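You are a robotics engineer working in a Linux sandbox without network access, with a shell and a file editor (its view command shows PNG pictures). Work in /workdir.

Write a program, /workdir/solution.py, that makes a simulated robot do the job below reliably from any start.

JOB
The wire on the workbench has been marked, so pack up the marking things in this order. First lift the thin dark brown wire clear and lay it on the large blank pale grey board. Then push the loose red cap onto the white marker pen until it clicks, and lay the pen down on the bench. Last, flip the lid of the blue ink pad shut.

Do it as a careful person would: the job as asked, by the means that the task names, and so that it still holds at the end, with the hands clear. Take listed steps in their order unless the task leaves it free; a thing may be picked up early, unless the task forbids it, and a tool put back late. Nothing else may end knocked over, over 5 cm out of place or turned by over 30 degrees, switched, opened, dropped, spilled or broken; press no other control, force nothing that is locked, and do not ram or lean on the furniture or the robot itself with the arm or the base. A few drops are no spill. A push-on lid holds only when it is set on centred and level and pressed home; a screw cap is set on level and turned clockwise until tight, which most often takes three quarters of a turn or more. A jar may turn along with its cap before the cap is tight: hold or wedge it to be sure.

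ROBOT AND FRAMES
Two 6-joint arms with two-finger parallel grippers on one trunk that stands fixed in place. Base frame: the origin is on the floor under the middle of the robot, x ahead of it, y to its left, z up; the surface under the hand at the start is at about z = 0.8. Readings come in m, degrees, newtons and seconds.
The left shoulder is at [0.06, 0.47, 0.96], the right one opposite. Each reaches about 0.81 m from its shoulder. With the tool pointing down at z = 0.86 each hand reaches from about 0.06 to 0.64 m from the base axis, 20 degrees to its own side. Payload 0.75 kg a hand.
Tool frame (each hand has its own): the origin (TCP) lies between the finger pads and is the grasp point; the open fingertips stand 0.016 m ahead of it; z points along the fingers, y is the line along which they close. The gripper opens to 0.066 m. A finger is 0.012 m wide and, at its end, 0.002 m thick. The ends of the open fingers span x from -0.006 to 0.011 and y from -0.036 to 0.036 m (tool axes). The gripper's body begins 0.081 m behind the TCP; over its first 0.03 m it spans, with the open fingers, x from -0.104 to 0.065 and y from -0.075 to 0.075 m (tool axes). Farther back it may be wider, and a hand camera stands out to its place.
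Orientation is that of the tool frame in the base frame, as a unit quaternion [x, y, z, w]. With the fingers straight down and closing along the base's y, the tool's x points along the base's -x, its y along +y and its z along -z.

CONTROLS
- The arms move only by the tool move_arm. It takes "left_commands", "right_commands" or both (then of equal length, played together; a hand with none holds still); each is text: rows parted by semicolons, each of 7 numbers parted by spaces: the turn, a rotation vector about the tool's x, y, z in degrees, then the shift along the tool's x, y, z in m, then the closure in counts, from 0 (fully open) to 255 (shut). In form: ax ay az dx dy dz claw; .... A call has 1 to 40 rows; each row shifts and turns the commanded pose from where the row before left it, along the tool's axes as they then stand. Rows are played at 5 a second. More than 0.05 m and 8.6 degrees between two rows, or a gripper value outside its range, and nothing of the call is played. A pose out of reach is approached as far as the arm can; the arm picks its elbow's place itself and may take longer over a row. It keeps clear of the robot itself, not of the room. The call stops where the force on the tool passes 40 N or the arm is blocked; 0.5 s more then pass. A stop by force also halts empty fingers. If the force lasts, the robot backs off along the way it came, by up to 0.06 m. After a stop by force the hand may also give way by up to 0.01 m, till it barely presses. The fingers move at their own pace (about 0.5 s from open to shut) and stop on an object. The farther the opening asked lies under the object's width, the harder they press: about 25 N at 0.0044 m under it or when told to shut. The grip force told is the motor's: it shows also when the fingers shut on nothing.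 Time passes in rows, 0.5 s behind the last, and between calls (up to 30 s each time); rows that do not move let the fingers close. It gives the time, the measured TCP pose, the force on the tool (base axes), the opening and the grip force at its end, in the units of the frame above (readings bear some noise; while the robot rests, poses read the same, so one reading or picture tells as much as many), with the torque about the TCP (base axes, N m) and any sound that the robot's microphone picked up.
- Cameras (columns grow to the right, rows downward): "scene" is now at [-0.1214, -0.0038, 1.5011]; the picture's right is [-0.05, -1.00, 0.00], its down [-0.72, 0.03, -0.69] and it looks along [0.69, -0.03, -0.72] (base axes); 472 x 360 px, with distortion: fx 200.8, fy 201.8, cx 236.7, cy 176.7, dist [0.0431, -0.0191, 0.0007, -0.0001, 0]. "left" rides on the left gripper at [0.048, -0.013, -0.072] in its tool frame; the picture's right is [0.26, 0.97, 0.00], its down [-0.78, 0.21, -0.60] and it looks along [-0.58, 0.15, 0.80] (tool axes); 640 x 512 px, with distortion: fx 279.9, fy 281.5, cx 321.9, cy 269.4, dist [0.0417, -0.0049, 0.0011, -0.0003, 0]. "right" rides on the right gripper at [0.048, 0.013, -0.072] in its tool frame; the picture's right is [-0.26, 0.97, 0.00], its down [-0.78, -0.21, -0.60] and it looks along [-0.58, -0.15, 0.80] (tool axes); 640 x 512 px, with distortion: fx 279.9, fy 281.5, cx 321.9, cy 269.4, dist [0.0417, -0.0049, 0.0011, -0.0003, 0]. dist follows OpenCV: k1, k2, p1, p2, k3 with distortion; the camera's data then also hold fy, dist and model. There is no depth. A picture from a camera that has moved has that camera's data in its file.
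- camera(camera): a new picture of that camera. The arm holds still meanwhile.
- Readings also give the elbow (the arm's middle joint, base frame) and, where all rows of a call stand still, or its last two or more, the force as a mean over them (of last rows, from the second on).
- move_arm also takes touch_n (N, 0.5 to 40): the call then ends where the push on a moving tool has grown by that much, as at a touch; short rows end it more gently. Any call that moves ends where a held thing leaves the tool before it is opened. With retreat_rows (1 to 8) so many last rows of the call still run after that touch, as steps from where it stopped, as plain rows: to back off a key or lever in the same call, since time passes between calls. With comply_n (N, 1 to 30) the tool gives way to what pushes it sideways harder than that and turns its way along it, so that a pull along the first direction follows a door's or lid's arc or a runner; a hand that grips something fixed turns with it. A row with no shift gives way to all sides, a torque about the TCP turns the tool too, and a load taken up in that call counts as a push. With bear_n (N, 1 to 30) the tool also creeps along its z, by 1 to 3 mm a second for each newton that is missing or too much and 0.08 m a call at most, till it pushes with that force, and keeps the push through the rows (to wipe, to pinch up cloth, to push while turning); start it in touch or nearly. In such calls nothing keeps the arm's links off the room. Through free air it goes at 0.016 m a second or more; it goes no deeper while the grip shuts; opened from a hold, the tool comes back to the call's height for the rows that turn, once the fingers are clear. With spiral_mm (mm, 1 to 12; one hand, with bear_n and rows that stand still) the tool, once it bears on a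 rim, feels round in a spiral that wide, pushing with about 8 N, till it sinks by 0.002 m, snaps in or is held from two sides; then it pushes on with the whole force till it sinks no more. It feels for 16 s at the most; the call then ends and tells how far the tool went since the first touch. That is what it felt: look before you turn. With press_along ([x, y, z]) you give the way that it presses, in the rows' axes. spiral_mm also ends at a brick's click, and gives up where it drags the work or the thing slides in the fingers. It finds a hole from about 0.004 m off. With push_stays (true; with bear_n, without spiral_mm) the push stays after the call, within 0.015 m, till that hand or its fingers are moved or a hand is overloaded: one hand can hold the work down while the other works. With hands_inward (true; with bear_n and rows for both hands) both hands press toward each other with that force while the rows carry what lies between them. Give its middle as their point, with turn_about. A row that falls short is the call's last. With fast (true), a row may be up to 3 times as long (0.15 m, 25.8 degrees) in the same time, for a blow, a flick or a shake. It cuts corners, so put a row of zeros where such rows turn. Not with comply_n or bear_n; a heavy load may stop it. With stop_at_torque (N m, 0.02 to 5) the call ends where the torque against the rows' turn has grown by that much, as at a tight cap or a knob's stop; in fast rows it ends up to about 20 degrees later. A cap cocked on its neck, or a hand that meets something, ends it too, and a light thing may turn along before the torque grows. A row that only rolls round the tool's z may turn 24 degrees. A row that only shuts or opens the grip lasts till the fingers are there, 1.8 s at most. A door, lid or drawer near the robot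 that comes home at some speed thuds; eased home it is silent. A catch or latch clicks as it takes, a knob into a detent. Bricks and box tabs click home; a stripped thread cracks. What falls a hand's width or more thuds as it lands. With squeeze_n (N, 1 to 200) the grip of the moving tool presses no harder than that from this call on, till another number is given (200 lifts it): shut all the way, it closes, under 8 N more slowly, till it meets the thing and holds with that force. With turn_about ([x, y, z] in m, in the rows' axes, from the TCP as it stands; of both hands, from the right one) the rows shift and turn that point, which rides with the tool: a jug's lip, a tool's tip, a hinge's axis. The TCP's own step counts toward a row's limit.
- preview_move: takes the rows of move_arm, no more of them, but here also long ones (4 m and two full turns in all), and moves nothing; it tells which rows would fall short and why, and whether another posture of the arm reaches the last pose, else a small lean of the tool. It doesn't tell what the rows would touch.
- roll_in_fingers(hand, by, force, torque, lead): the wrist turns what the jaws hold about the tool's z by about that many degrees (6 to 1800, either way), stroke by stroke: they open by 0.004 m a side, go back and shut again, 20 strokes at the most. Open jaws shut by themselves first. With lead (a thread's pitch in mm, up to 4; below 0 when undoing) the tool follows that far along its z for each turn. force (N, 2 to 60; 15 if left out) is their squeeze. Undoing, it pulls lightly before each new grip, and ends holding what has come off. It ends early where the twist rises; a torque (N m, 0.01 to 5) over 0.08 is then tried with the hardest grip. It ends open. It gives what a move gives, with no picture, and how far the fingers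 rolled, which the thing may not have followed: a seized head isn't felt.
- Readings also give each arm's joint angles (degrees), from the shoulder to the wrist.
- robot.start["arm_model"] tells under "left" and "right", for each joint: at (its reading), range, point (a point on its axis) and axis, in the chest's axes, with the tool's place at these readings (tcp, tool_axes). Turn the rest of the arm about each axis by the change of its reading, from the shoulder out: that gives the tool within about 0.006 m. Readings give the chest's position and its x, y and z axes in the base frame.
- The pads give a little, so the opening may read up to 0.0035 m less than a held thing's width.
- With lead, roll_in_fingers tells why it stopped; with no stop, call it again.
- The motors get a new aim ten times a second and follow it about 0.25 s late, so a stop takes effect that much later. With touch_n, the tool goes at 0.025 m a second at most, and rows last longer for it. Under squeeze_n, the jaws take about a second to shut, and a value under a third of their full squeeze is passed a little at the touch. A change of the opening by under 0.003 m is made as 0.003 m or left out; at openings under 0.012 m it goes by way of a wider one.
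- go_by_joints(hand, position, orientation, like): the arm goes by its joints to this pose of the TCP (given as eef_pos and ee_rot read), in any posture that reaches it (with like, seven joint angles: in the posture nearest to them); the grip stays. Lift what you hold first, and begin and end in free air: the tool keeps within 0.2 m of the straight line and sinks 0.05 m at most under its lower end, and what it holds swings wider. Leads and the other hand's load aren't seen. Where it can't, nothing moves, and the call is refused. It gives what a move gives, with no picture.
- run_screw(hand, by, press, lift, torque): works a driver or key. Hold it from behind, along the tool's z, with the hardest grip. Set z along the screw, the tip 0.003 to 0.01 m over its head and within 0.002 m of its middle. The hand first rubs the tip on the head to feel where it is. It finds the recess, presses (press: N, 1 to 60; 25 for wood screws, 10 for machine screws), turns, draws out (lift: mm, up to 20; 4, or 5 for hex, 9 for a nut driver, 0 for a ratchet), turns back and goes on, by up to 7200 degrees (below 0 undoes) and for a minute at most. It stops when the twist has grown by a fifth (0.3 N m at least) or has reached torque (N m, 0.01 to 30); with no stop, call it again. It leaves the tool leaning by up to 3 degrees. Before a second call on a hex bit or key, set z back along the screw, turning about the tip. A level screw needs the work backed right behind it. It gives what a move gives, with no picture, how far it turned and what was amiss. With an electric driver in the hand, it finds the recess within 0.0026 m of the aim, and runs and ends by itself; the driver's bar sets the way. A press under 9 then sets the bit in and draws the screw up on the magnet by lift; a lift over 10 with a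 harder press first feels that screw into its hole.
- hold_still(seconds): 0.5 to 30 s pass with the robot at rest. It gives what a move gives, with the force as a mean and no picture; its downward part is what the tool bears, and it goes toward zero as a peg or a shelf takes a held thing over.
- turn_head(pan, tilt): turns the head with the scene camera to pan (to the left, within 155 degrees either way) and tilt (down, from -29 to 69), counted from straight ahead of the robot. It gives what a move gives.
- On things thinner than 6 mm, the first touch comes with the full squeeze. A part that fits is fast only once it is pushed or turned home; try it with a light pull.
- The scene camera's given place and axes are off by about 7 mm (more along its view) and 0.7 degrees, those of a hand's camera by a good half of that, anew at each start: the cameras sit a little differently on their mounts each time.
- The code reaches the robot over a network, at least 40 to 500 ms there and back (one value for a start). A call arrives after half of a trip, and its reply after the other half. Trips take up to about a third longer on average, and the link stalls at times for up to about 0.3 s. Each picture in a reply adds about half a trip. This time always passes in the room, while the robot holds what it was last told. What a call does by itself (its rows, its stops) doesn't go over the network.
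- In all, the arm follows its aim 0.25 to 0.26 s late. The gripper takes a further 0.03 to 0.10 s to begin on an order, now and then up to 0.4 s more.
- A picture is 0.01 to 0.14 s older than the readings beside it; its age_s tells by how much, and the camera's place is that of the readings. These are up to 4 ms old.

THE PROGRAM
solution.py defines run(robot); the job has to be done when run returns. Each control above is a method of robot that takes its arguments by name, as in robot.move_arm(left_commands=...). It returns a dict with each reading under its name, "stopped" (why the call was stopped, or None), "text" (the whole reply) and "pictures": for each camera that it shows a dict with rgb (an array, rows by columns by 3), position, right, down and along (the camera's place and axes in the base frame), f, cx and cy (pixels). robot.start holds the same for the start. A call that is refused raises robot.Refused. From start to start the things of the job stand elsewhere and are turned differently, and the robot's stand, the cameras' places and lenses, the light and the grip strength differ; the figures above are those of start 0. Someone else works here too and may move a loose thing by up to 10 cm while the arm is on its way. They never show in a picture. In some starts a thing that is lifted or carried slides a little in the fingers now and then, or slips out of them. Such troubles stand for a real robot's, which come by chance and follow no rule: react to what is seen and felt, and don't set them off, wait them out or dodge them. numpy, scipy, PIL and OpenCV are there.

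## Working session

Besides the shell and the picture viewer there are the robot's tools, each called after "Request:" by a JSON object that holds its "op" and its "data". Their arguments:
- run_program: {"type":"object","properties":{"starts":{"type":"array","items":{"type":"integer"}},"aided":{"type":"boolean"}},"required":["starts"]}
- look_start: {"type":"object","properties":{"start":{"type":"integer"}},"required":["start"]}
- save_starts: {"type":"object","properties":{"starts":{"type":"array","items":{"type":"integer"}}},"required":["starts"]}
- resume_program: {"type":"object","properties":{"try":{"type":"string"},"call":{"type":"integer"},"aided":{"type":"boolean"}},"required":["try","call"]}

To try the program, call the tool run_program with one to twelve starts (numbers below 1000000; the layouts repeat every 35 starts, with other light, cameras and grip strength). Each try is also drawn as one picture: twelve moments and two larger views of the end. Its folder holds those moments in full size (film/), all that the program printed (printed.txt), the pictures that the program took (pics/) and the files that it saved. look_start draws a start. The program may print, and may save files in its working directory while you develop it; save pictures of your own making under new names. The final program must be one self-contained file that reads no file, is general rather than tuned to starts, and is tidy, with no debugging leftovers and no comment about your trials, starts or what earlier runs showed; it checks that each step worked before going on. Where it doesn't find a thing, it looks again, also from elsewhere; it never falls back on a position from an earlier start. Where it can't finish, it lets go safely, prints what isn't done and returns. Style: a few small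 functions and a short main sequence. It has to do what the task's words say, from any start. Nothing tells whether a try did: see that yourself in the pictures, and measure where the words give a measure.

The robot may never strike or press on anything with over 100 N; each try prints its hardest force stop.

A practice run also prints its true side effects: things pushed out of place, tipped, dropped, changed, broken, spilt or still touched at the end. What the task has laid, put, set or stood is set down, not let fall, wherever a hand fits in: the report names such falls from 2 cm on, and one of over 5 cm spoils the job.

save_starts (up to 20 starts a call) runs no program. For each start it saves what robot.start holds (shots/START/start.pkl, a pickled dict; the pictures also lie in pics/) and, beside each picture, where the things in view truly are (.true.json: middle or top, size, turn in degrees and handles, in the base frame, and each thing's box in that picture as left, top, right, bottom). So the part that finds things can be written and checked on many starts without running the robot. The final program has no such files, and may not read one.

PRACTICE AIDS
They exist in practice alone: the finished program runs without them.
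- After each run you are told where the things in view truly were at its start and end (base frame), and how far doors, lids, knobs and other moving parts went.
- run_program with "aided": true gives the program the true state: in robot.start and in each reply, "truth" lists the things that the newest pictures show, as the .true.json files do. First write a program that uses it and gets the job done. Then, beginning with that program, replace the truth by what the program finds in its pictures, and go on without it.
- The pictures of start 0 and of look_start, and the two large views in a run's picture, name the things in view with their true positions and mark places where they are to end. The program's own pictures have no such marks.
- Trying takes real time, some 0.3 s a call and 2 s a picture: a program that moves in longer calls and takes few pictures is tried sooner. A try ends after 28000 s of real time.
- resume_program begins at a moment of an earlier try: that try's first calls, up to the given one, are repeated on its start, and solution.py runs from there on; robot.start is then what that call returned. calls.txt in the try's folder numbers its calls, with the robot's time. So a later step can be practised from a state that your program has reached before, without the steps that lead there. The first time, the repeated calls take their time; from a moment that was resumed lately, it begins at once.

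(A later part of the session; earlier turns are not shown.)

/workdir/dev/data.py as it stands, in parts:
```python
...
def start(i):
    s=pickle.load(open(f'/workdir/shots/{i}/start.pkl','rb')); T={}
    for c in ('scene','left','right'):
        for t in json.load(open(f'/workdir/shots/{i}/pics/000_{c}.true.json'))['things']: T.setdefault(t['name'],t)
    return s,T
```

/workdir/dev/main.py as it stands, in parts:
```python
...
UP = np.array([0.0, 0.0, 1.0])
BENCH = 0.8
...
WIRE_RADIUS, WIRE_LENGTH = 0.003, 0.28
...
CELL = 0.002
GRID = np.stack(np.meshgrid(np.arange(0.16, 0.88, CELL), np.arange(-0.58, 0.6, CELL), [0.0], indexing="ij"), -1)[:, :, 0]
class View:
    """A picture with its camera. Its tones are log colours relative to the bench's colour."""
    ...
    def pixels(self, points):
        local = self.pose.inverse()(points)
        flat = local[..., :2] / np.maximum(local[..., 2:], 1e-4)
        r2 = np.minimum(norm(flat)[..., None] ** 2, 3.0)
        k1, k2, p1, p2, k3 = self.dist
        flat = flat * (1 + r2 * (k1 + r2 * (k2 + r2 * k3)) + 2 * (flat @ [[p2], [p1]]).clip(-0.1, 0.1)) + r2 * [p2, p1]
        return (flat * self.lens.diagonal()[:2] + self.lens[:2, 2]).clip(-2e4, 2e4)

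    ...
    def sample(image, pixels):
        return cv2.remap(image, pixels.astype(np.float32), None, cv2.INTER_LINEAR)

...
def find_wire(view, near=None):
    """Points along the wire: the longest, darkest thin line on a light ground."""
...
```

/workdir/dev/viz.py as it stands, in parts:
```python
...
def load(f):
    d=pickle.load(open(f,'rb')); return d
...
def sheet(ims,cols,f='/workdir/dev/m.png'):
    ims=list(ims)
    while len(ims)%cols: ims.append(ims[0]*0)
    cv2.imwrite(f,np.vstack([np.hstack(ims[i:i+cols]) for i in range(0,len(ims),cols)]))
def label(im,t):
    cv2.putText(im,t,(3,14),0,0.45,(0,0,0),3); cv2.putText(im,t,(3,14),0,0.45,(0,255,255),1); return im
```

```bash
cd /workdir; cat src/c_find.py src/d_hand.py
```

```text
# ---------------------------------------------------------------- finding the things

def disc(diameter):
    return cv2.getStructuringElement(cv2.MORPH_ELLIPSE, (int(diameter / CELL) | 1,) * 2)


def bar_mean(image, degrees, length, width, aside=0.0):
    """Mean of a plan over a bar round each cell."""
    cells = int(np.hypot(length, width + 2 * abs(aside)) / CELL / 2) + 1
    offsets = (np.moveaxis(np.mgrid[-cells:cells + 1, -cells:cells + 1], 0, -1)) * CELL
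    inside = ((abs(offsets @ heading(degrees)[:2]) <= length / 2)
              & (abs(offsets @ heading(degrees + 90)[:2] - aside) <= width / 2))
    return cv2.filter2D(np.float32(image), -1, np.float32(inside / inside.sum()), borderType=cv2.BORDER_CONSTANT)


def best_bar(score, degrees):
    """Score, place and heading of the best cell, given a function from heading to a plan of scores."""
    peaks = [(scores.max(), scores.argmax(), d) for d in degrees for scores in [score(d)]]
    value, cell, d = max(peaks)
    return value, GRID.reshape(-1, 3)[cell], d


def find_board(view):
    tone = view.plan(BENCH)
    blue = blueness(tone)
    vote = np.clip(blue - 0.05, -0.05, 0.1) * (tone.mean(-1) > -0.65) * (blue < 0.38)
    rim = np.maximum(vote, 0)
    value, place, degrees = best_bar(
        lambda d: bar_mean(vote + rim, d, *2 * BOARD_HALF) - 1.4 * bar_mean(rim, d, *2 * BOARD_HALF + 0.055),
        range(0, 180, 4))
    return Pose(place + (BENCH + 0.003) * UP, turn(UP, degrees)) if value > 0.012 else None


def find_wire(view, near=None):
    """Points along the wire: the longest, darkest thin line on a light ground."""
    tone = view.plan(BENCH + WIRE_RADIUS)
    light = tone.mean(-1)
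    ground = cv2.morphologyEx(light, cv2.MORPH_CLOSE, disc(0.018))
    clutter = np.uint8((ground < -0.85) | (is_blue(tone) > 0.9))
    clutter = cv2.dilate(cv2.morphologyEx(clutter, cv2.MORPH_OPEN, disc(0.01)), disc(0.022))
    ridge = (ground - light) * (clutter == 0)
    crest = cv2.dilate(ridge, disc(0.014))
    thin = (ridge > 0.15) & (ridge > 0.6 * crest)
    labels, count = ndimage.label(cv2.dilate(np.uint8(thin), disc(0.006)), np.ones((3, 3)))
    best, wire = 0.0, None
    for label, window in enumerate(ndimage.find_objects(labels), 1):
        cells = (labels[window] == label) & thin[window]
        cells &= ridge[window] > 0.45 * np.percentile(ridge[window][cells], 80)
        points = GRID[window][cells] + (BENCH + WIRE_RADIUS) * UP
        span = norm(np.ptp(points, axis=0))
        if not 0.04 < span < WIRE_LENGTH + 0.03 or (near is not None and norm(points - near).min() > 0.15):
            continue
        score = min(span, 0.2) * np.median(ridge[window][cells]) ** 2
        if score > best:
            best, wire = score, points
    return wire if best > 0.006 else None


def find_pen(view):
    """The lying pen. From afar its nib doesn't show, and it may be the other way round."""
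    tone = view.plan(BENCH + PEN_RADIUS)
    light = tone.mean(-1) > -0.8
    blue = np.clip(blueness(tone), 0, 0.15)
    white = blue * light * (blueness(tone) < 0.36)
    busy = np.where(light, blue, 0.07)
    value, place, degrees = best_bar(
        lambda d: bar_mean(white, d, 0.09, 0.013) - np.maximum(*(bar_mean(busy, d, 0.09, 0.008, a) for a in (-0.02, 0.02))),
        range(0, 180, 6))
    ends = [Pose(place + (BENCH + PEN_RADIUS) * UP, swing(UP, heading(d))) for d in (degrees, degrees + 180)]
    if value < 0.035:
        return None
    if not is_close(view, ends[0]):
        return min(ends, key=lambda pose: pose.z[0])
    dbg('find_pen', [best_fit(view, PEN, [end.moved(s * end.z) for s in (-0.005, 0.015, 0.035)], slack=(0.015, 4.0))[0] for end in ends])
    score, pen = best_fit(view, PEN, [end.moved(s * end.z) for end in ends for s in (-0.005, 0.015, 0.035)],
                          slack=(0.015, 4.0))
    return pen if score > 0.5 else None


def blob(view, colour, z, least, most):
    """The largest patch of that colour over the bench with an area (square metres) in that range."""
    mask = cv2.morphologyEx(np.uint8(colour(view.tone) > 0.5), cv2.MORPH_CLOSE, np.ones((3, 3)))
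    _, labels, stats, middles = cv2.connectedComponentsWithStats(mask)
    spots = view.at_height(middles, z)
    areas = stats[:, 4] * (view.pose.inverse()(spots)[:, 2] / view.lens[0, 0]) ** 2
    good = (areas > least) & (areas < most) & (abs(spots[:, 0] - 0.53) < 0.33) & (abs(spots[:, 1]) < 0.52)
    good[0] = False
    return ndimage.binary_fill_holes(labels == np.argmax(areas * good)) if good.any() else None


def centroid(mask):
    return np.argwhere(mask).mean(0)[::-1]


def match(view, mask, thing, pose, unseen):
    """Slide the thing level till its silhouette lies on the mask. Gives the overlap and the pose."""
    middle = view.at_height(centroid(mask), pose.p[2])
    pose = Pose(middle, pose.R)
    for _ in range(3):
        shape = (view.silhouette(thing, pose) > 0) & ~unseen
        if not shape.any():
            return 0.0, pose
        overlap = (shape & mask).sum() / (shape | mask).sum()
        pose = pose.moved(middle - view.at_height(centroid(shape), pose.p[2]))
    return overlap, pose


def best_fit(view, thing, guesses, **options):
    """Score and pose for the guess that fits best, by its outline and by the colours of its parts."""
    def tried(guess):
        (pose,), share = fit([view], [thing], [guess], **options)
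        tones = view.sample(view.tone, view.pixels(pose([part.mean(0) for part, _ in thing]))[None])[0]
        return share[0, 0] + 0.1 * sum(colour(tone) for (_, colour), tone in zip(thing, tones)), pose

    return max(map(tried, guesses), key=first)


def is_close(view, pose):
    return norm(view.pose.p - pose.p) < 0.35


def find_cap(view):
    """The cap, standing or lying; a lying one may be either way round."""
    mask = blob(view, is_red, BENCH + 0.015, 1.5e-4, 2.5e-3)
    if mask is None:
        return None
    unseen = (is_dark(view.tone) > 0.9) & ~mask
    standing = match(view, mask, CAP, Pose((BENCH + CAP_HALF) * UP, np.eye(3)), unseen)[1]
    if not is_close(view, standing):
        return standing
    lying = max((match(view, mask, CAP, Pose((BENCH + CAP_RADIUS) * UP, swing(UP, heading(d))), unseen)
                 for d in range(0, 180, 15)), key=first)[1]
    dbg('find_cap', best_fit(view, CAP, [standing], slack=(0.02, 4.0)), best_fit(view, CAP, [lying], slack=(0.02, 4.0)))
    score, cap = best_fit(view, CAP, [standing, lying], slack=(0.02, 4.0))
    return cap if score > 0.4 else None


Pad = namedtuple("Pad", "pose lid")


def find_pad(view, lids=(110,)):
    mask = blob(view, is_blue, BENCH + 0.02, 1.5e-3, 0.025)
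    if mask is None:
        return None
    unseen = (is_dark(view.tone) > 0.9) & ~mask

    def best(options):
        return max((match(view, mask, ink_pad(lid), Pose(BENCH * UP, turn(UP, d)), unseen) + (d, lid)
                    for d, lid in options), key=first)

    _, _, degrees, lid = best((d, lid) for d in range(0, 360, 10) for lid in lids)
    overlap, pose, _, lid = best((degrees + d, lid) for d in range(-6, 7, 2))
    return Pad(pose, lid) if overlap > 0.5 else None


# ---------------------------------------------------------------- the arms

def joints(side, pose):
    """The arm's joint angles for a tool pose, and how far its wrist is from the shoulder."""
    wrist = pose.p - WRIST * pose.z - SHOULDER[side]
    reach, yaw = norm(wrist), bearing(wrist)
    across = heading(yaw + 90)
    bend = np.arccos(min((UPPER_ARM ** 2 + reach ** 2 - FOREARM ** 2) / (2 * UPPER_ARM * reach), 1))
    upper = np.cos(bend) * unit(wrist) + np.sin(bend) * np.cross(unit(wrist), across)
    forearm = unit(wrist - UPPER_ARM * upper)
    hinge = unit(np.cross(forearm, pose.z))
    shoulder = twist(UP, upper, across) - 11.3
    sign = 1 if side == "right" else -1
    return [sign * yaw, shoulder, 0.0, twist(UP, forearm, across) - shoulder, sign * twist(across, hinge, forearm),
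            angle(forearm, pose.z), sign * twist(hinge, pose.R[:, 1], pose.z)], reach


def strain(side, pose):
    """How near the arm comes to its limits: 0 at ease, about 1 at a limit."""
    (_, shoulder, _, _, roll, pitch, spin), reach = joints(side, pose)
    over = [(reach - 0.56) / 0.035, (0.24 - reach) / 0.06, (shoulder - 58) / 10, (abs(roll) - 90) / 40,
            (35 - pitch) / 20, (pitch - 112) / 12, (abs(spin) - 155) / 17]
    return np.sum(np.maximum(over, 0) ** 2)


def hull(opening):
    """The gripper as boxes in the tool frame: their least and greatest corners."""
    half = opening / 2
    return np.array([[(-0.006, -half - 0.01, -0.004), (0.012, half + 0.01, FINGERTIP)],
                     [(-0.012, -half - 0.028, -0.04), (0.02, half + 0.028, -0.004)],
                     [(-0.025, -half - 0.045, -0.081), (0.03, half + 0.045, -0.04)],
                     [(-0.104, -0.04, -0.14), (0.07, 0.04, -0.075)],
                     [(-0.035, -0.075, -0.14), (0.04, 0.075, -0.081)]])


def skin(opening):
    return np.vstack([box(*np.linspace(low, high, 3).T) for low, high in hull(opening)])


def clearance(pose, opening, points):
    """How far the points stay from the gripper in that pose."""
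    local = pose.inverse()(points)[:, None]
    low, high = hull(opening).transpose(1, 0, 2)
    beyond = np.maximum(low - local, local - high)
    return np.min(norm(np.maximum(beyond, 0)) + np.minimum(beyond.max(-1), 0), initial=1.0)


class Hand:
    """One arm with its gripper and its camera."""

    def __init__(self, rig, side):
        self.rig, self.side, self.claw = rig, side, 0
        self.mount, self.sureness = IDENTITY, 0.3
        self.held = IDENTITY

    @property
    def pose(self):
        state = self.rig.state
        return Pose(np.array(state[self.side + "_eef_pos"]), Rotation.from_quat(state[self.side + "_ee_rot"]).as_matrix())

    @property
    def opening(self):
        return self.rig.state[self.side + "_opening"]

    def play(self, steps, **options):
        """Play rows, each a turn and a shift in the tool's axes. Tells whether all of them ran."""
        for start in range(0, len(steps), 40):
            rows = [" ".join(f"{x:.5f}" for x in step) + f" {self.claw}" for step in steps[start:start + 40]]
            if self.rig.call("move_arm", **{self.side + "_commands": "; ".join(rows)}, **options)["stopped"]:
                return False
        return True

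    def follow(self, way, pace=0.025, **options):
        """Go in straight lines through these poses, by at most pace metres a row."""
        here, steps = self.pose, []
        for there in way:
            spin = Rotation.from_matrix(here.R.T @ there.R).as_rotvec()
            count = int(max(norm(there.p - here.p) / pace, np.degrees(norm(spin)) / 7)) + 1
            for left in range(count, 0, -1):
                shift = here.inverse()(there.p) / left
                steps.append(np.r_[np.degrees(spin) / count, shift])
                here = here * Pose(shift, Rotation.from_rotvec(spin / count).as_matrix())
        return self.play(steps, **options)

    def go(self, pose, pace=0.025, tries=1, within=0.0015):
        """Go to the pose; further tries make up for what the soft joints leave undone."""
        for _ in range(tries):
            if not self.follow([pose], pace):
                return False
            if norm(self.pose.p - pose.p) < within:
                break
        return True

    def rise(self, z):
        """Draw the hand back and up, at least to that height."""
        if self.pose.p[2] < z - 0.01:
            self.go(self.pose.moved((z - self.pose.p[2]) * (UP - self.pose.z * [0.7, 0.7, 0])))

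    def travel(self, pose):
        """Go to a pose that may lie far off, through free air."""
        if norm(pose.p - self.pose.p) < 0.015 and norm(pose.R - self.pose.R).max() < 0.08:
            return
        try:
            self.rig.call("go_by_joints", hand=self.side, position=pose.p.tolist(),
                          orientation=Rotation.from_matrix(pose.R).as_quat().tolist(),
                          like=[float(a) for a in joints(self.side, pose)[0]])
        except self.rig.robot.Refused:
            self.go(pose)

    def press(self, direction, force, rows=6):
        """Creep along the direction till the tool pushes with that force."""
        return self.play(np.zeros((rows, 6)), bear_n=force, press_along=(self.pose.R.T @ direction).tolist())

    def grip(self, opening):
        self.claw = int(round(255 * (1 - np.clip(opening / JAWS, 0, 1))))
        self.play(np.zeros((1, 6)))

    def holds(self):
        return self.claw == 255 and self.opening > 0.0015

    def look(self):
        """A view from the hand. The open fingertips in it tell how the camera sits on its mount."""
        view = View(self.rig.picture(self.side), self.mount)
        if self.opening > JAWS - 0.001 and self.sureness < 0.5:
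            (tips,), share = fit([view], [TIPS], [self.pose], (0.004, 0.4), (24, 20, 12, 6, 3, 2))
            dbg('mount', self.side, share, (view.pose.inverse() * self.pose * tips.inverse() * view.pose).p)
            if share[0, 0] > self.sureness:
                change = view.pose.inverse() * self.pose * tips.inverse() * view.pose
                self.mount, self.sureness, view.pose = self.mount * change, share[0, 0], view.pose * change
        return view


class Rig:
    """The robot, with its latest readings."""

    def __init__(self, robot):
        self.robot, self.state, self.heard = robot, dict(robot.start), ""
        self.left, self.right = Hand(self, "left"), Hand(self, "right")
        self.obstacles, self.skew = np.zeros((0, 3)), IDENTITY

    def call(self, control, **arguments):
        reply = getattr(self.robot, control)(**arguments)
        self.state.update(reply)
        self.heard += "".join(line for line in reply["text"].splitlines() if "heard" in line)
        return reply

    def picture(self, camera):
        return self.call("camera", camera=camera)["pictures"][camera]
```

```bash
cd /workdir; cat src/e_take.py src/f_cap.py; cat solution.py; cat dev/build.py dev/spy.py dev/viz.py dev/data.py
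```

```text
# ---------------------------------------------------------------- looking for things and taking them

PARK = {"left": Pose(np.array([0.28, 0.5, 1.02]), attitude(0)), "right": Pose(np.array([0.28, -0.5, 1.02]), attitude(0))}
FAR, NEAR = 0.12, 0.04
TO_PAD = Pose(np.array([0.002, 0.0, 0.002]), np.eye(3))


def cramp(gap, least):
    return np.maximum(1 - gap / least, 0) ** 2


def hardship(side, pose, opening, obstacles):
    """The cost of a tool pose: strain, and nearness of the gripper to the bench and the obstacles."""
    body = pose(skin(opening)[54:])[:, 2].min() - BENCH
    return strain(side, pose) + cramp(body, 0.02) + cramp(clearance(pose, opening, obstacles), 0.015)


def easiest(hand, point, heads, opening, lean=0):
    """Cost and pose of the easiest grasp at the point, with the tool facing one of these ways."""
    poses = [(Pose(point, attitude(head, tilt)) * TO_PAD.inverse(), tilt) for head in heads for tilt in range(-35, 55, 5)]
    return min(((hardship(hand.side, pose, opening, hand.rig.obstacles) + ((tilt - lean) / 50) ** 2, pose)
                for pose, tilt in poses), key=first)


def above(pose, height):
    return pose.moved(pose.z * height / pose.z[2])


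def park(hand):
    hand.rise(0.95)
    hand.travel(PARK[hand.side])


def calibrate(hand):
    """Hold the open fingers over bare bench till the camera has seen them well."""
    side = np.sign(SHOULDER[hand.side][1])
    for x, y in (0.33, 0.2), (0.36, 0.1), (0.3, 0.3):
        if hand.sureness < 0.5:
            hand.travel(Pose(np.array([x, side * y, 0.97]), attitude(-side * 25)))
            hand.look()


def overview(rig):
    for hand in rig.left, rig.right:
        if not hand.holds():
            park(hand)
    return View(rig.picture("scene"))


def search(hand, spot, name):
    """What spot finds in a view from the head, or else from the hand at several places."""
    found = spot(overview(hand.rig))
    for x, y in (0.3, 0.2), (0.25, 0.0), (0.3, -0.2), (0.25, 0.35), (0.25, -0.35):
        if found is None and strain(hand.side, Pose(np.array([x, y, 1.0]), attitude(0))) < 3:
            hand.travel(Pose(np.array([x, y, 1.0]), attitude(0)))
            found = spot(hand.look())
    if found is None:
        raise Failed(f"the {name} is nowhere to be seen")
    return found


def home_in(hand, spot, name):
    """Bring the open hand just over the grasp that spot finds, looking again on the way."""
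    hand.grip(JAWS)
    grasp, height = search(hand, spot, name), FAR
    for _ in range(9):
        if height == FAR:
            hand.rise(grasp.p[2] + FAR - 0.01)
            hand.travel(above(grasp, FAR).moved(0.025 * grasp.R[:, 0]))
        else:
            hand.go(above(grasp, NEAR), tries=2, within=0.004)
        seen = spot(hand.look())
        dbg('home_in', name, height, grasp, seen)
        if seen is None:
            grasp, height = grasp if height == NEAR else search(hand, spot, name), FAR
            continue
        off = norm(seen.p - grasp.p) + 0.001 * angle(seen.R[:, 1], grasp.R[:, 1])
        if height == NEAR and off < 0.025:
            return seen
        grasp, height = seen, NEAR if off < 0.06 else FAR
    raise Failed(f"the hand doesn't get to the {name}")


def touch_down(hand, force=2):
    """Lower the tool till it rests on something, then take the load off."""
    for _ in range(6):
        before = hand.pose.p[2]
        if not hand.press(-UP, force) or before - hand.pose.p[2] < 0.002:
            break
    hand.go(hand.pose.moved(0.002 * UP))


# ---------------------------------------------------------------- the cap and the pen

SEATED = Pose((PEN_SHOULDER + CAP_HALF) * UP, np.eye(3))
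END_FOR_END = Pose(np.zeros(3), turn([1, 0, 0], 180))
WAITING = np.array([0.42, 0.12, 0.89])


def take_cap(hand):
    """Take the cap near its closed end and note how it lies in the fingers."""
    def spot(view):
        nonlocal cap
        cap = find_cap(view)
        if cap is None:
            return None
        dbg('cap', cap, '@marker cap')
        toward = bearing(cap.p - SHOULDER[hand.side])
        return easiest(hand, cap(0.006 * UP), toward + np.arange(-45, 46, 15), 0.04, lean=15)[1]

    cap = None
    grasp = home_in(hand, spot, "cap")
    hand.go(grasp, pace=0.012, tries=4, within=0.001)
    hand.grip(0)
    hand.held = hand.pose.inverse() * cap
    hand.go(hand.pose.moved(0.06 * UP))


def take_pen(hand):
    """Take the pen by its middle, nib ahead, and note how it lies in the fingers."""
    def spot(view):
        nonlocal pen
        pen = find_pen(view)
        if pen is None:
            return None
        dbg('pen', pen, '@marker pen')
        return easiest(hand, pen.p * [1, 1, 0] + (BENCH + FINGERTIP) * UP, [bearing(pen.z)], 0.04)[1]

    pen = None
    grasp = home_in(hand, spot, "pen")
    hand.grip(0.04)
    hand.go(above(grasp, 0.008), pace=0.012, tries=2)
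    touch_down(hand)
    hand.grip(0)
    hand.held = Pose(np.array([0.003, 0, 0.007]), hand.pose.R.T @ pen.R)
    hand.go(hand.pose.moved(0.06 * UP))
    return pen


def feel(hand, thing, view):
    """Note how the held thing lies in the fingers now; it may have slid or swung."""
    held = Pose(hand.held.p * [1, 0, 1], swing(hand.held.z, hand.held.z * [1, 0, 1]) @ hand.held.R)
    score, pose = best_fit(view, thing, [hand.pose * hand.held], slack=(0.005, 5.0))
    if score < 0.75:
        guesses = [held.moved(slide * held.z + [x, 0, z]) for slide in (-0.008, 0, 0.008)
                   for x, z in ((0, 0), (0.005, 0), (-0.005, 0), (0, 0.005), (0, -0.005))]
        guesses += [Pose(np.zeros(3), turn([0, 1, 0], degrees)) * held for degrees in (-30, -15, 15, 30)]
        score, pose = best_fit(view, thing, [hand.pose * guess for guess in guesses], slack=(0.005, 5.0))
    dbg('feel', hand.side, score, hand.held, hand.pose.inverse() * pose)
    hand.held = hand.pose.inverse() * pose
    return pose


def nib_guesses(view, pen):
    """The pen as expected, and moved so that its nib lies on each small red spot nearby."""
    _, _, stats, middles = cv2.connectedComponentsWithStats(np.uint8(is_red(view.tone) > 0.5))
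    nib = pen((PEN_NIB - 0.004) * UP)
    spots = middles[(stats[:, 4] > 12) & (stats[:, 4] < 400) & (norm(middles - view.pixels(nib)) < 120)]
    spots = sorted(spots, key=lambda spot: norm(spot - view.pixels(nib)))[:4]
    rays = [view.rays(spot) for spot in spots]
    return [pen] + [pen.moved(view.pose.p + unit(ray) * (norm(nib - view.pose.p) + depth) - nib)
                    for ray in rays for depth in (-0.015, 0.015)]


def sight(rig, views):
    """Cap and pen as the two hand cameras show them, in the left arm's readings."""
    left, right = rig.left, rig.right
    cap, pen_read = feel(left, CAP, views[0]), feel(right, PEN, views[1])
    views[0].hidden = views[0].silhouette(CAP, cap)
    score, pen = best_fit(views[0], PEN, nib_guesses(views[0], rig.skew * pen_read), slack=(0.015, 5.0))
    dbg('left only', score, cap.inverse() * pen)
    camera = views[1].pose
    views[1].pose = pen * pen_read.inverse() * camera
    (cap, pen), shares = fit(views, [CAP, PEN], [cap, pen], slack=(0.005, 3.0))
    rig.skew = views[1].pose * camera.inverse()
    left.held, right.held = left.pose.inverse() * cap, (rig.skew * right.pose).inverse() * pen
    dbg('both', shares.round(2).tolist(), cap.inverse() * pen)
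    return cap, pen, shares


def plan_meeting(rig):
    """Easy, low poses of the right and the left tool at which the cap sits on the pen."""
    def costs(hand, seat):
        for roll in range(0, 360, 15):
            tool = seat * Pose(np.zeros(3), turn(UP, roll)) * hand.held.inverse()
            if strain(hand.side, tool) < 1:
                yield hardship(hand.side, tool, 0.018, rig.obstacles) + joints(hand.side, tool)[1], tool

    options = []
    for place in box([0.38, 0.43], [-0.03, 0.03], [0.9, 0.95]):
        for axis in [turn(heading(d + 90), 30) @ UP for d in range(0, 360, 30)]:
            pen = Pose(place, swing(UP, axis))
            rights = sorted(costs(rig.right, pen), key=first)[:2]
            lefts = list(costs(rig.left, pen * SEATED)) if rights else []
            options += [(a + b + 0.5 * (right.R[:, 1] @ left.R[:, 1]) ** 2 + place @ [-1, 0, 2], right, left)
                        for a, right in rights for b, left in lefts]
    for cost, right, left in sorted(options, key=first):
        if min(clearance(right, 0.018, left(skin(0.018))), clearance(left, 0.018, right(skin(0.018)))) > 0.01:
            dbg('meeting', cost, right, left, np.round(joints('right', right)[0]), np.round(joints('left', left)[0]))
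            return right, left
    raise Failed("the hands can't bring cap and pen together")


def gauge(rig):
    """By the readings: the pen, the way from the cap's mouth to the pen's axis, and the gap from nib to mouth."""
    pen = rig.skew * rig.right.pose * rig.right.held
    mouth = pen.inverse()((rig.left.pose * rig.left.held)(-CAP_HALF * UP))
    return pen, -pen.R[:, :2] @ mouth[:2], mouth[2] - PEN_NIB


def swung(hand, shift):
    """The tool's pose when its wrist alone moves the held thing sideways by that much."""
    wrist, thing = hand.pose(-WRIST * UP), (hand.pose * hand.held)(-CAP_HALF * UP)
    R = swing(thing - wrist, thing + shift - wrist)
    return Pose(wrist + R @ (hand.pose.p - wrist), R @ hand.pose.R)


def steer(rig, goal):
    """Close the gap to that goal. The shoulder has much play, so the wrist alone keeps the cap in line."""
    for _ in range(8):
        pen, aside, gap = gauge(rig)
        dbg('steer', (1000 * rig.left.pose.R.T @ aside).round(1), round(1000 * gap, 1))
        if norm(aside) < 0.0006 and gap < goal + 0.0015:
            break
        rig.left.go(swung(rig.left, 0.7 * aside).moved(np.clip(goal - gap, -0.007, 0) * pen.z))


def line_up(rig):
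    """Bring the cap's mouth right before the nib, by sight."""
    for _ in range(10):
        dbg('expect', (1000 * rig.left.pose.R.T @ gauge(rig)[1]).round(1), round(1000 * gauge(rig)[2], 1))
        sight(rig, [rig.left.look(), rig.right.look()])
        (pen, aside, gap), cap = gauge(rig), rig.left.pose * rig.left.held
        dbg('line_up', (1000 * rig.left.pose.R.T @ aside).round(1), round(1000 * gap, 1), 'tilt', angle(cap.z, pen.z))
        if norm(aside) > 0.005 or angle(cap.z, pen.z) > 4 or gap > 0.035:
            goal = Pose(pen((PEN_NIB + CAP_HALF) * UP), swing(cap.z, pen.z) @ cap.R) * rig.left.held.inverse()
            rig.left.follow([rig.left.pose.moved(max(0.03 - gap, 0) * pen.z),
                             goal.moved(0.05 * pen.z), goal.moved(0.022 * pen.z)], pace=0.012)
        elif norm(aside) > 0.0015 or gap > 0.012:
            steer(rig, 0.008)
        else:
            return True
    return False
import sys,os,glob,pickle; sys.path.insert(0,'/workdir/dev')
import main, spy
from main import *
def run(robot):
    robot=spy.attach(main,robot); dbg=main.dbg
    rig=Rig(robot); L,R=rig.left,rig.right
    st=os.getcwd().split('_start')[-1].split('_')[0].split('/')[0]
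    print(os.getcwd())
    best=None
    for f in glob.glob('/workdir/runs/008_start*'):
        d=pickle.load(open(sorted(glob.glob(f+'/*right_run.pkl'))[-1],'rb'))['state']
        e=norm(np.subtract(d['left_eef_pos'],rig.state['left_eef_pos']))
        if best is None or e<best[0]: best=e,f
    H={k:Pose(*v) for k,v in pickle.load(open(best[1]+'/held.pk','rb')).items()}
    L.held,R.held,L.mount,R.mount=H['L'],H['R'],H['Lm'],H['Rm']; L.claw=R.claw=255
    rng=np.random.default_rng(1)
    for k in range(5):
        ok=line_up(rig)
        steer(rig,-.004)
        pen,a0,g0=gauge(rig); out=[]
        for i in range(3):
            pen,a,g=gauge(rig)
            if g<-.012: break
            L.go(swung(L,.7*a).moved(-.005*pen.z),pace=.003); out.append((1000*np.r_[(L.pose.R.T@gauge(rig)[1])[:2],gauge(rig)[2]]).round(1))
        dbg('TRY',ok,(1000*np.r_[(L.pose.R.T@a0)[:2],g0]).round(1),*out,rig.heard)
        L.look()
        L.go(L.pose.moved(.045*pen.z),pace=.008)
        R.go(R.pose.moved(rng.normal(size=3)*.006*[1,1,0]+[0,0,.004]))
import glob,sys,re
src=''.join(open(f).read() for f in sorted(glob.glob('/workdir/src/*.py')))
open('/workdir/dev/main.py','w').write(src+'\n\ndef dbg(*a): pass\n')
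clean=''.join(l for l in src.splitlines(True) if not l.strip().startswith('dbg('))
open('/workdir/dev/final.py','w').write(clean)
import pickle,sys,time,traceback,numpy as np
np.set_printoptions(precision=4,suppress=True,linewidth=220)
def log(*a):
    with open('log.txt','a') as f: print(*a,file=f)
class Spy:
    def __init__(s,robot):
        s.robot=robot; s.start=robot.start; s.Refused=robot.Refused; s.state=dict(robot.start); s.n=0; s.k=0; s.truth={}
        for t in robot.start.get('truth',[]): s.truth[t['name']]=t
    def __getattr__(s,name):
        def f(**kw):
            fr=[x.name for x in traceback.extract_stack()[:-1] if x.filename.endswith(('main.py','solution.py')) and x.name not in('call','play','run','picture','follow')]
            try: r=getattr(s.robot,name)(**kw)
            except s.Refused as e: log('   REFUSED',name,'/'.join(fr),str(e)[:200]); raise
            s.state.update(r); s.k+=1
            for t in r.get('truth') or []: s.truth[t['name']]=t
            if name=='camera':
                s.n+=1; tag=['run']+[x for x in fr if x not in('look','<lambda>','<listcomp>','<genexpr>')]; tag=tag[-1]
                pickle.dump({'pic':r['pictures'][kw['camera']],'state':{k:v for k,v in s.state.items() if k not in('pictures','text','arm_model')},'truth':r.get('truth')},open(f"{s.n:03d}_{kw['camera']}_{tag}.pkl",'wb'))
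                log('#%d PIC %d %s'%(s.k,s.n,kw['camera']),'/'.join(fr))
            else:
                out=''
                for sd in ('left','right'):
                    if kw.get('hand')==sd or sd+'_commands' in kw or name=='hold_still':
                        out+=' %s %s F%s o%.4f g%.0f'%(sd[0].upper(),np.array(s.state[sd+'_eef_pos']),np.array(s.state[sd+'_ft_force']).round(0),s.state[sd+'_opening'],s.state[sd+'_grip_force'])
                log('#%d t%.1f %s'%(s.k,s.state['t'],'/'.join(fr[-3:])),out,'STOP '+str(r['stopped']) if r['stopped'] else '')
            for l in r['text'].split('\n'):
                if l.strip() and not l.startswith(('t:','left_','right_','chest','head','left joints','right joints','taken')): log('      >>',l[:200])
            return r
        return f
def attach(main,robot):
    s=Spy(robot)
    def dbg(*a):
        out=[]
        for x in a:
            if isinstance(x,main.Pose): out.append('[p%s z%s]'%(x.p,x.z.round(3)))
            elif isinstance(x,str) and x.startswith('@'): out.append(str({k:v for k,v in s.truth.get(x[1:],{}).items() if k in('centre','yaw','tilt','now')}))
            elif isinstance(x,(float,np.floating)): out.append('%.4f'%x)
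            else: out.append(x)
        log('    *',*out)
    main.dbg=dbg
    return s
import pickle,cv2,numpy as np
import main as M
from main import *
np.set_printoptions(precision=4,suppress=True,linewidth=200)
def load(f):
    d=pickle.load(open(f,'rb')); return d
def hand(d,side):
    s=d['state']; return Pose(np.array(s[side+'_eef_pos']),Rotation.from_quat(s[side+'_ee_rot']).as_matrix())
def draw(view,things,poses,size=400,pad=15,full=False):
    uv=np.vstack([view.pixels(p(part)) for t,p in zip(things,poses) for part,_ in t]); H,W=view.rgb.shape[:2]
    lo=np.maximum(uv.min(0)-pad,0); hi=np.minimum(uv.max(0)+pad,[W,H])
    if full or (hi<=lo).any(): lo=np.zeros(2); hi=np.array([W,H])
    c=(lo+hi)/2; k=size/(hi-lo).max()
    A=np.array([[k,0,size/2-k*c[0]],[0,k,size/2-k*c[1]]])
    im=cv2.warpAffine(view.rgb[...,::-1].clip(0,255).astype(np.uint8),A,(size,size),flags=cv2.INTER_CUBIC)
    for rows in edge_equations(view,things,poses,2):
        for r in rows:
            u=A@np.r_[view.pixels(r[:3]),1]; ok=abs(r[6])<1 and r[7]>.15
            cv2.circle(im,(int(round(u[0])),int(round(u[1]))),1,(0,200,0) if ok else (255,0,255),-1)
    return im
def sheet(ims,cols,f='/workdir/dev/m.png'):
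    ims=list(ims)
    while len(ims)%cols: ims.append(ims[0]*0)
    cv2.imwrite(f,np.vstack([np.hstack(ims[i:i+cols]) for i in range(0,len(ims),cols)]))
def label(im,t):
    cv2.putText(im,t,(3,14),0,0.45,(0,0,0),3); cv2.putText(im,t,(3,14),0,0.45,(0,255,255),1); return im
import pickle,json,numpy as np
def start(i):
    s=pickle.load(open(f'/workdir/shots/{i}/start.pkl','rb')); T={}
    for c in ('scene','left','right'):
        for t in json.load(open(f'/workdir/shots/{i}/pics/000_{c}.true.json'))['things']: T.setdefault(t['name'],t)
    return s,T
```

```bash
cd /workdir; cat dev/t_find.py dev/t_cp.py dev/mont.py; ls runs/006_start1 runs/006_start9 runs/008_start3 runs/007_start3; python3 -c "
import sys; sys.path.insert(0,'dev')
from data import *
s,T=start(0)
for k,v in T.items(): print(k,json.dumps(v)[:700])
"; nproc
```

```text
from viz import *; from data import *
import time,sys
def wrap(a,m): return (a+m/2)%m-m/2
def report(v,T,tag):
    out=[tag]; t=time.time()
    e=lambda p,n: '%3.0f'%(1000*norm((p-T[n]['centre'])[:2]))
    b=find_board(v); out.append('board '+('   none ' if b is None else e(b.p,'blank backing board')+' %4.0f'%wrap(bearing(b.R[:,0])-T['blank backing board']['yaw'],180)))
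    w=find_wire(v); out.append('wire '+('   none ' if w is None else e(w.mean(0),'brown wire')+' %4.0f'%(1000*norm(np.ptp(w,axis=0)))))
    p=find_pen(v); out.append('pen '+('   none ' if p is None else e(p.p-[.015,0,0],'marker pen')+' %4.0f'%wrap(bearing(p.z),180)))
    c=find_cap(v); out.append('cap '+(' none' if c is None else e(c.p,'marker cap')+' %d'%(c.z[2]>.5)))
    d=find_pad(v); out.append('pad '+('   none ' if d is None else e(d.pose.p,'ink pad')+' %4.0f'%wrap(bearing(d.pose.R[:,0])-T['ink pad']['yaw'],360)))
    print(' | '.join(out),'%.1fs'%(time.time()-t))
if __name__=='__main__':
  for i in range(35):
    s,T=start(i); report(View(s['pictures']['scene']),T,'%2d'%i)
from viz import *; import glob,sys,time
M.dbg=lambda *a: print('    ',[ (round(float(x[0]),2)) if isinstance(x,tuple) else np.round(x,2) if isinstance(x,list) else x for x in a])
for f in sorted(glob.glob('../runs/007*/*home_in.pkl'))+sorted(glob.glob('../runs/00[45]*/*cap_[ab].pkl')):
    d=load(f); v=View(d['pic']); t=time.time()
    p=find_cap(v) if 'left' in f else find_pen(v)
    print(f[8:],None if p is None else (p.p,p.z),'%.1fs'%(time.time()-t))
import sys,pickle,glob,numpy as np,cv2
# mont.py cols scale files...
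cols=int(sys.argv[1]); sc=float(sys.argv[2]); fs=sys.argv[3:]
ims=[]
for f in fs:
    im=pickle.load(open(f,'rb'))['pic']['rgb'][...,::-1].copy() if f.endswith('pkl') else cv2.imread(f)
    c=np.zeros((512,640,3),np.uint8); 
    if im.shape[0]>512 or im.shape[1]>640:
        k=min(512/im.shape[0],640/im.shape[1]); im=cv2.resize(im,None,fx=k,fy=k,interpolation=cv2.INTER_AREA)
    c[:im.shape[0],:im.shape[1]]=im
    c=cv2.resize(c,None,fx=sc,fy=sc,interpolation=cv2.INTER_AREA if sc<1 else cv2.INTER_CUBIC)
    cv2.putText(c,'/'.join(f.split('/')[-2:])[-36:-4],(3,14),0,0.45,(0,255,255),1); ims.append(c)
while len(ims)%cols: ims.append(ims[0]*0)
cv2.imwrite('/workdir/dev/m.png',np.vstack([np.hstack(ims[i:i+cols]) for i in range(0,len(ims),cols)]))
runs/006_start1:
001_scene_over.pkl
002_left_park.pkl
003_right_park.pkl
004_left_wire_far.pkl
005_left_wire_near.pkl
006_left_wire_touch.pkl
007_left_wire_grip.pkl
008_scene_lift.pkl
009_scene_lift.pkl
010_left_wire_up.pkl
011_scene_down.pkl
012_left_laid.pkl
013_scene_laid.pkl
014_right_pad.pkl
015_right_behind.pkl
016_scene_arc.pkl
017_scene_arc.pkl
018_scene_arc.pkl
019_scene_arc.pkl
020_scene_arc.pkl
021_right_press.pkl
022_right_shut.pkl
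calls.txt
film
film.png
log.txt
pics
printed.txt
solution.py

runs/006_start9:
001_scene_over.pkl
002_left_park.pkl
003_right_park.pkl
004_left_wire_far.pkl
005_left_wire_near.pkl
006_left_wire_touch.pkl
007_left_wire_grip.pkl
008_scene_lift.pkl
009_scene_lift.pkl
010_left_wire_up.pkl
011_scene_down.pkl
012_left_laid.pkl
013_scene_laid.pkl
014_right_pad.pkl
015_right_behind.pkl
016_scene_arc.pkl
017_scene_arc.pkl
018_scene_arc.pkl
019_scene_arc.pkl
020_scene_arc.pkl
021_right_press.pkl
022_right_shut.pkl
calls.txt
film
film.png
log.txt
pics
printed.txt
solution.py

runs/007_start3:
001_scene_overview.pkl
002_left_home_in.pkl
003_left_home_in.pkl
004_left_feel.pkl
005_scene_overview.pkl
006_right_home_in.pkl
007_right_home_in.pkl
008_right_home_in.pkl
009_right_home_in.pkl
010_right_home_in.pkl
011_right_home_in.pkl
012_right_home_in.pkl
013_right_home_in.pkl
014_right_home_in.pkl
calls.txt
film
film.png
log.txt
pics
printed.txt
solution.py

runs/008_start3:
001_left_calibrate.pkl
002_right_calibrate.pkl
003_scene_overview.pkl
004_left_home_in.pkl
005_left_home_in.pkl
006_left_feel.pkl
007_left_feel.pkl
008_scene_overview.pkl
009_right_home_in.pkl
010_right_home_in.pkl
011_right_feel.pkl
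012_left_run.pkl
013_right_run.pkl
014_scene_run.pkl
015_left_run.pkl
016_right_run.pkl
calls.txt
film
film.png
held.pk
log.txt
pics
printed.txt
solution.py
brown wire {"name": "brown wire", "centre": [0.524, -0.032, 0.803], "corners": [[0.561, -0.142, 0.802], [0.537, 0.05, 0.804], [0.478, 0.044, 0.803], [0.546, -0.158, 0.802]], "top_z": 0.806, "box": [218, 173, 264, 190]}
blank backing board {"name": "blank backing board", "centre": [0.574, 0.27, 0.801], "size": [0.341, 0.264, 0.003], "yaw": 164.0, "tilt": 0, "foot_top_z": [0.8, 0.803], "box": [127, 149, 210, 210]}
marker pen {"name": "marker pen", "centre": [0.299, -0.18, 0.809], "size": [0.019, 0.019, 0.122], "yaw": -90.0, "tilt": 90, "foot_top_z": [0.798, 0.82], "box": [274, 207, 283, 236]}
ink pad lid {"name": "ink pad lid", "centre": [0.427, -0.219, 0.84], "handles": [[0.428, -0.209, 0.875]], "moves": "turns", "axis": [-1.0, 0.02, 0.0], "pivot": [0.427, -0.237, 0.808], "now": 110.1, "shut_open": [0.0, 179.0], "box": [280, 174, 289, 205]}
ink pad {"name": "ink pad", "centre": [0.426, -0.273, 0.807], "size": [0.11, 0.072, 0.014], "yaw": -1.0, "tilt": 0, "foot_top_z": [0.8, 0.814], "box": [285, 185, 307, 206]}
staple gun {"name": "staple gun", "centre": [0.426, -0.466, 0.811], "size": [0.139, 0.022, 0.066], "yaw": -73.0, "tilt": 90, "foot_top_z": [0.8, 0.822], "box": [321, 182, 351, 205]}
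staple gun lever {"name": "staple gun lever", "centre": [0.382, -0.468, 0.811], "handles": [[0.38, -0.484, 0.811]], "moves": "turns", "axis": [0.0, 0.0, 1.0], "pivot": [0.388, -0.421, 0.811], "now": -0.0, "shut_open": [0.0, 26.0], "box": [334, 198, 354, 203]}
marker cap {"name": "marker cap", "centre": [0.33, -0.05, 0.82], "size": [0.018, 0.018, 0.04], "yaw": -90.0, "tilt": 0, "foot_top_z": [0.8, 0.84], "box": [242, 209, 247, 219]}
staple magazine {"name": "staple magazine", "centre": [0.462, -0.486, 0.811], "handles": [[0.473, -0.53, 0.811]], "moves": "slides", "axis": [0.29, -0.96, 0.0], "now": 0.0003, "shut_open": [0.0, 0.09]}
board offcut {"name": "board offcut", "centre": [0.493, -0.483, 0.801], "size": [0.017, 0.016, 0.002], "yaw": -90.0, "tilt": 0, "foot_top_z": [0.8, 0.802]}
magazine catch {"name": "magazine catch", "centre": [0.456, -0.529, 0.811], "handles": [[0.445, -0.531, 0.811]], "moves": "turns", "axis": [0.0, 0.0, -1.0], "pivot": [0.46, -0.521, 0.811], "now": -0.0, "shut_open": [0.0, 28.0]}
packing tape roll {"name": "packing tape roll", "centre": [0.411, -0.638, 0.799], "size": [0.076, 0.074, 0.048], "yaw": -90.0, "tilt": 0, "foot_top_z": [0.775, 0.823], "box": [368, 186, 394, 207]}
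moulding chip {"name": "moulding chip", "centre": [0.458, -0.625, 0.777], "size": [0.011, 0.013, 0.004], "yaw": -90.0, "tilt": 0, "foot_top_z": [0.775, 0.779]}
staple box {"name": "staple box", "centre": [0.563, -0.618, 0.789], "size": [0.105, 0.06, 0.028], "yaw": 179.0, "tilt": 0, "foot_top_z": [0.775, 0.803], "box": [347, 163, 371, 183]}
moulding length {"name": "moulding length", "centre": [0.665, -0.549, 0.782], "size": [0.71, 0.02, 0.014], "yaw": -1.0, "tilt": 0, "foot_top_z": [0.775, 0.789], "box": [313, 123, 372, 221]}
2
```

View /workdir/start0/pics/000_scene.png

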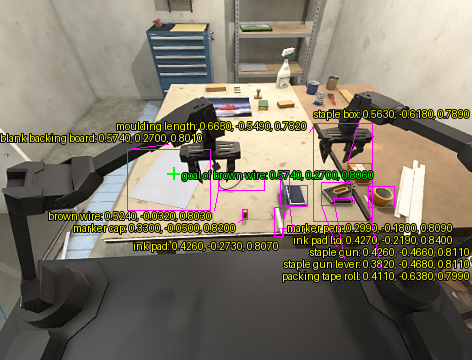

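```bash
cd /workdir/dev; cat > t_wire.py <<'E'
from viz import *; import glob,sys
fs=sys.argv[1:]
ims=[]
for f in fs:
    d=load(f); v=View(d['pic'])
    rgb=v.sample(v.rgb,v.pixels(GRID+(BENCH+WIRE_RADIUS)*UP))[...,::-1].clip(0,255).astype(np.uint8).copy()
    w=find_wire(v)
    if w is not None:
        ij=np.round((w[:,:2]-GRID[0,0,:2])/CELL).astype(int); rgb[ij[:,0],ij[:,1]]=(0,255,0)
    ims.append(label(np.ascontiguousarray(rgb[::-1,::-1]),f[8:]))
sheet(ims,2)
E
python3 build.py; python3 t_wire.py ../runs/006_start1/001* ../runs/006_start9/001* ../runs/007_start22/001* ../runs/007_start3/001* ../runs/006_start1/004* ../runs/006_start9/005*
```

```text
(no output)
```

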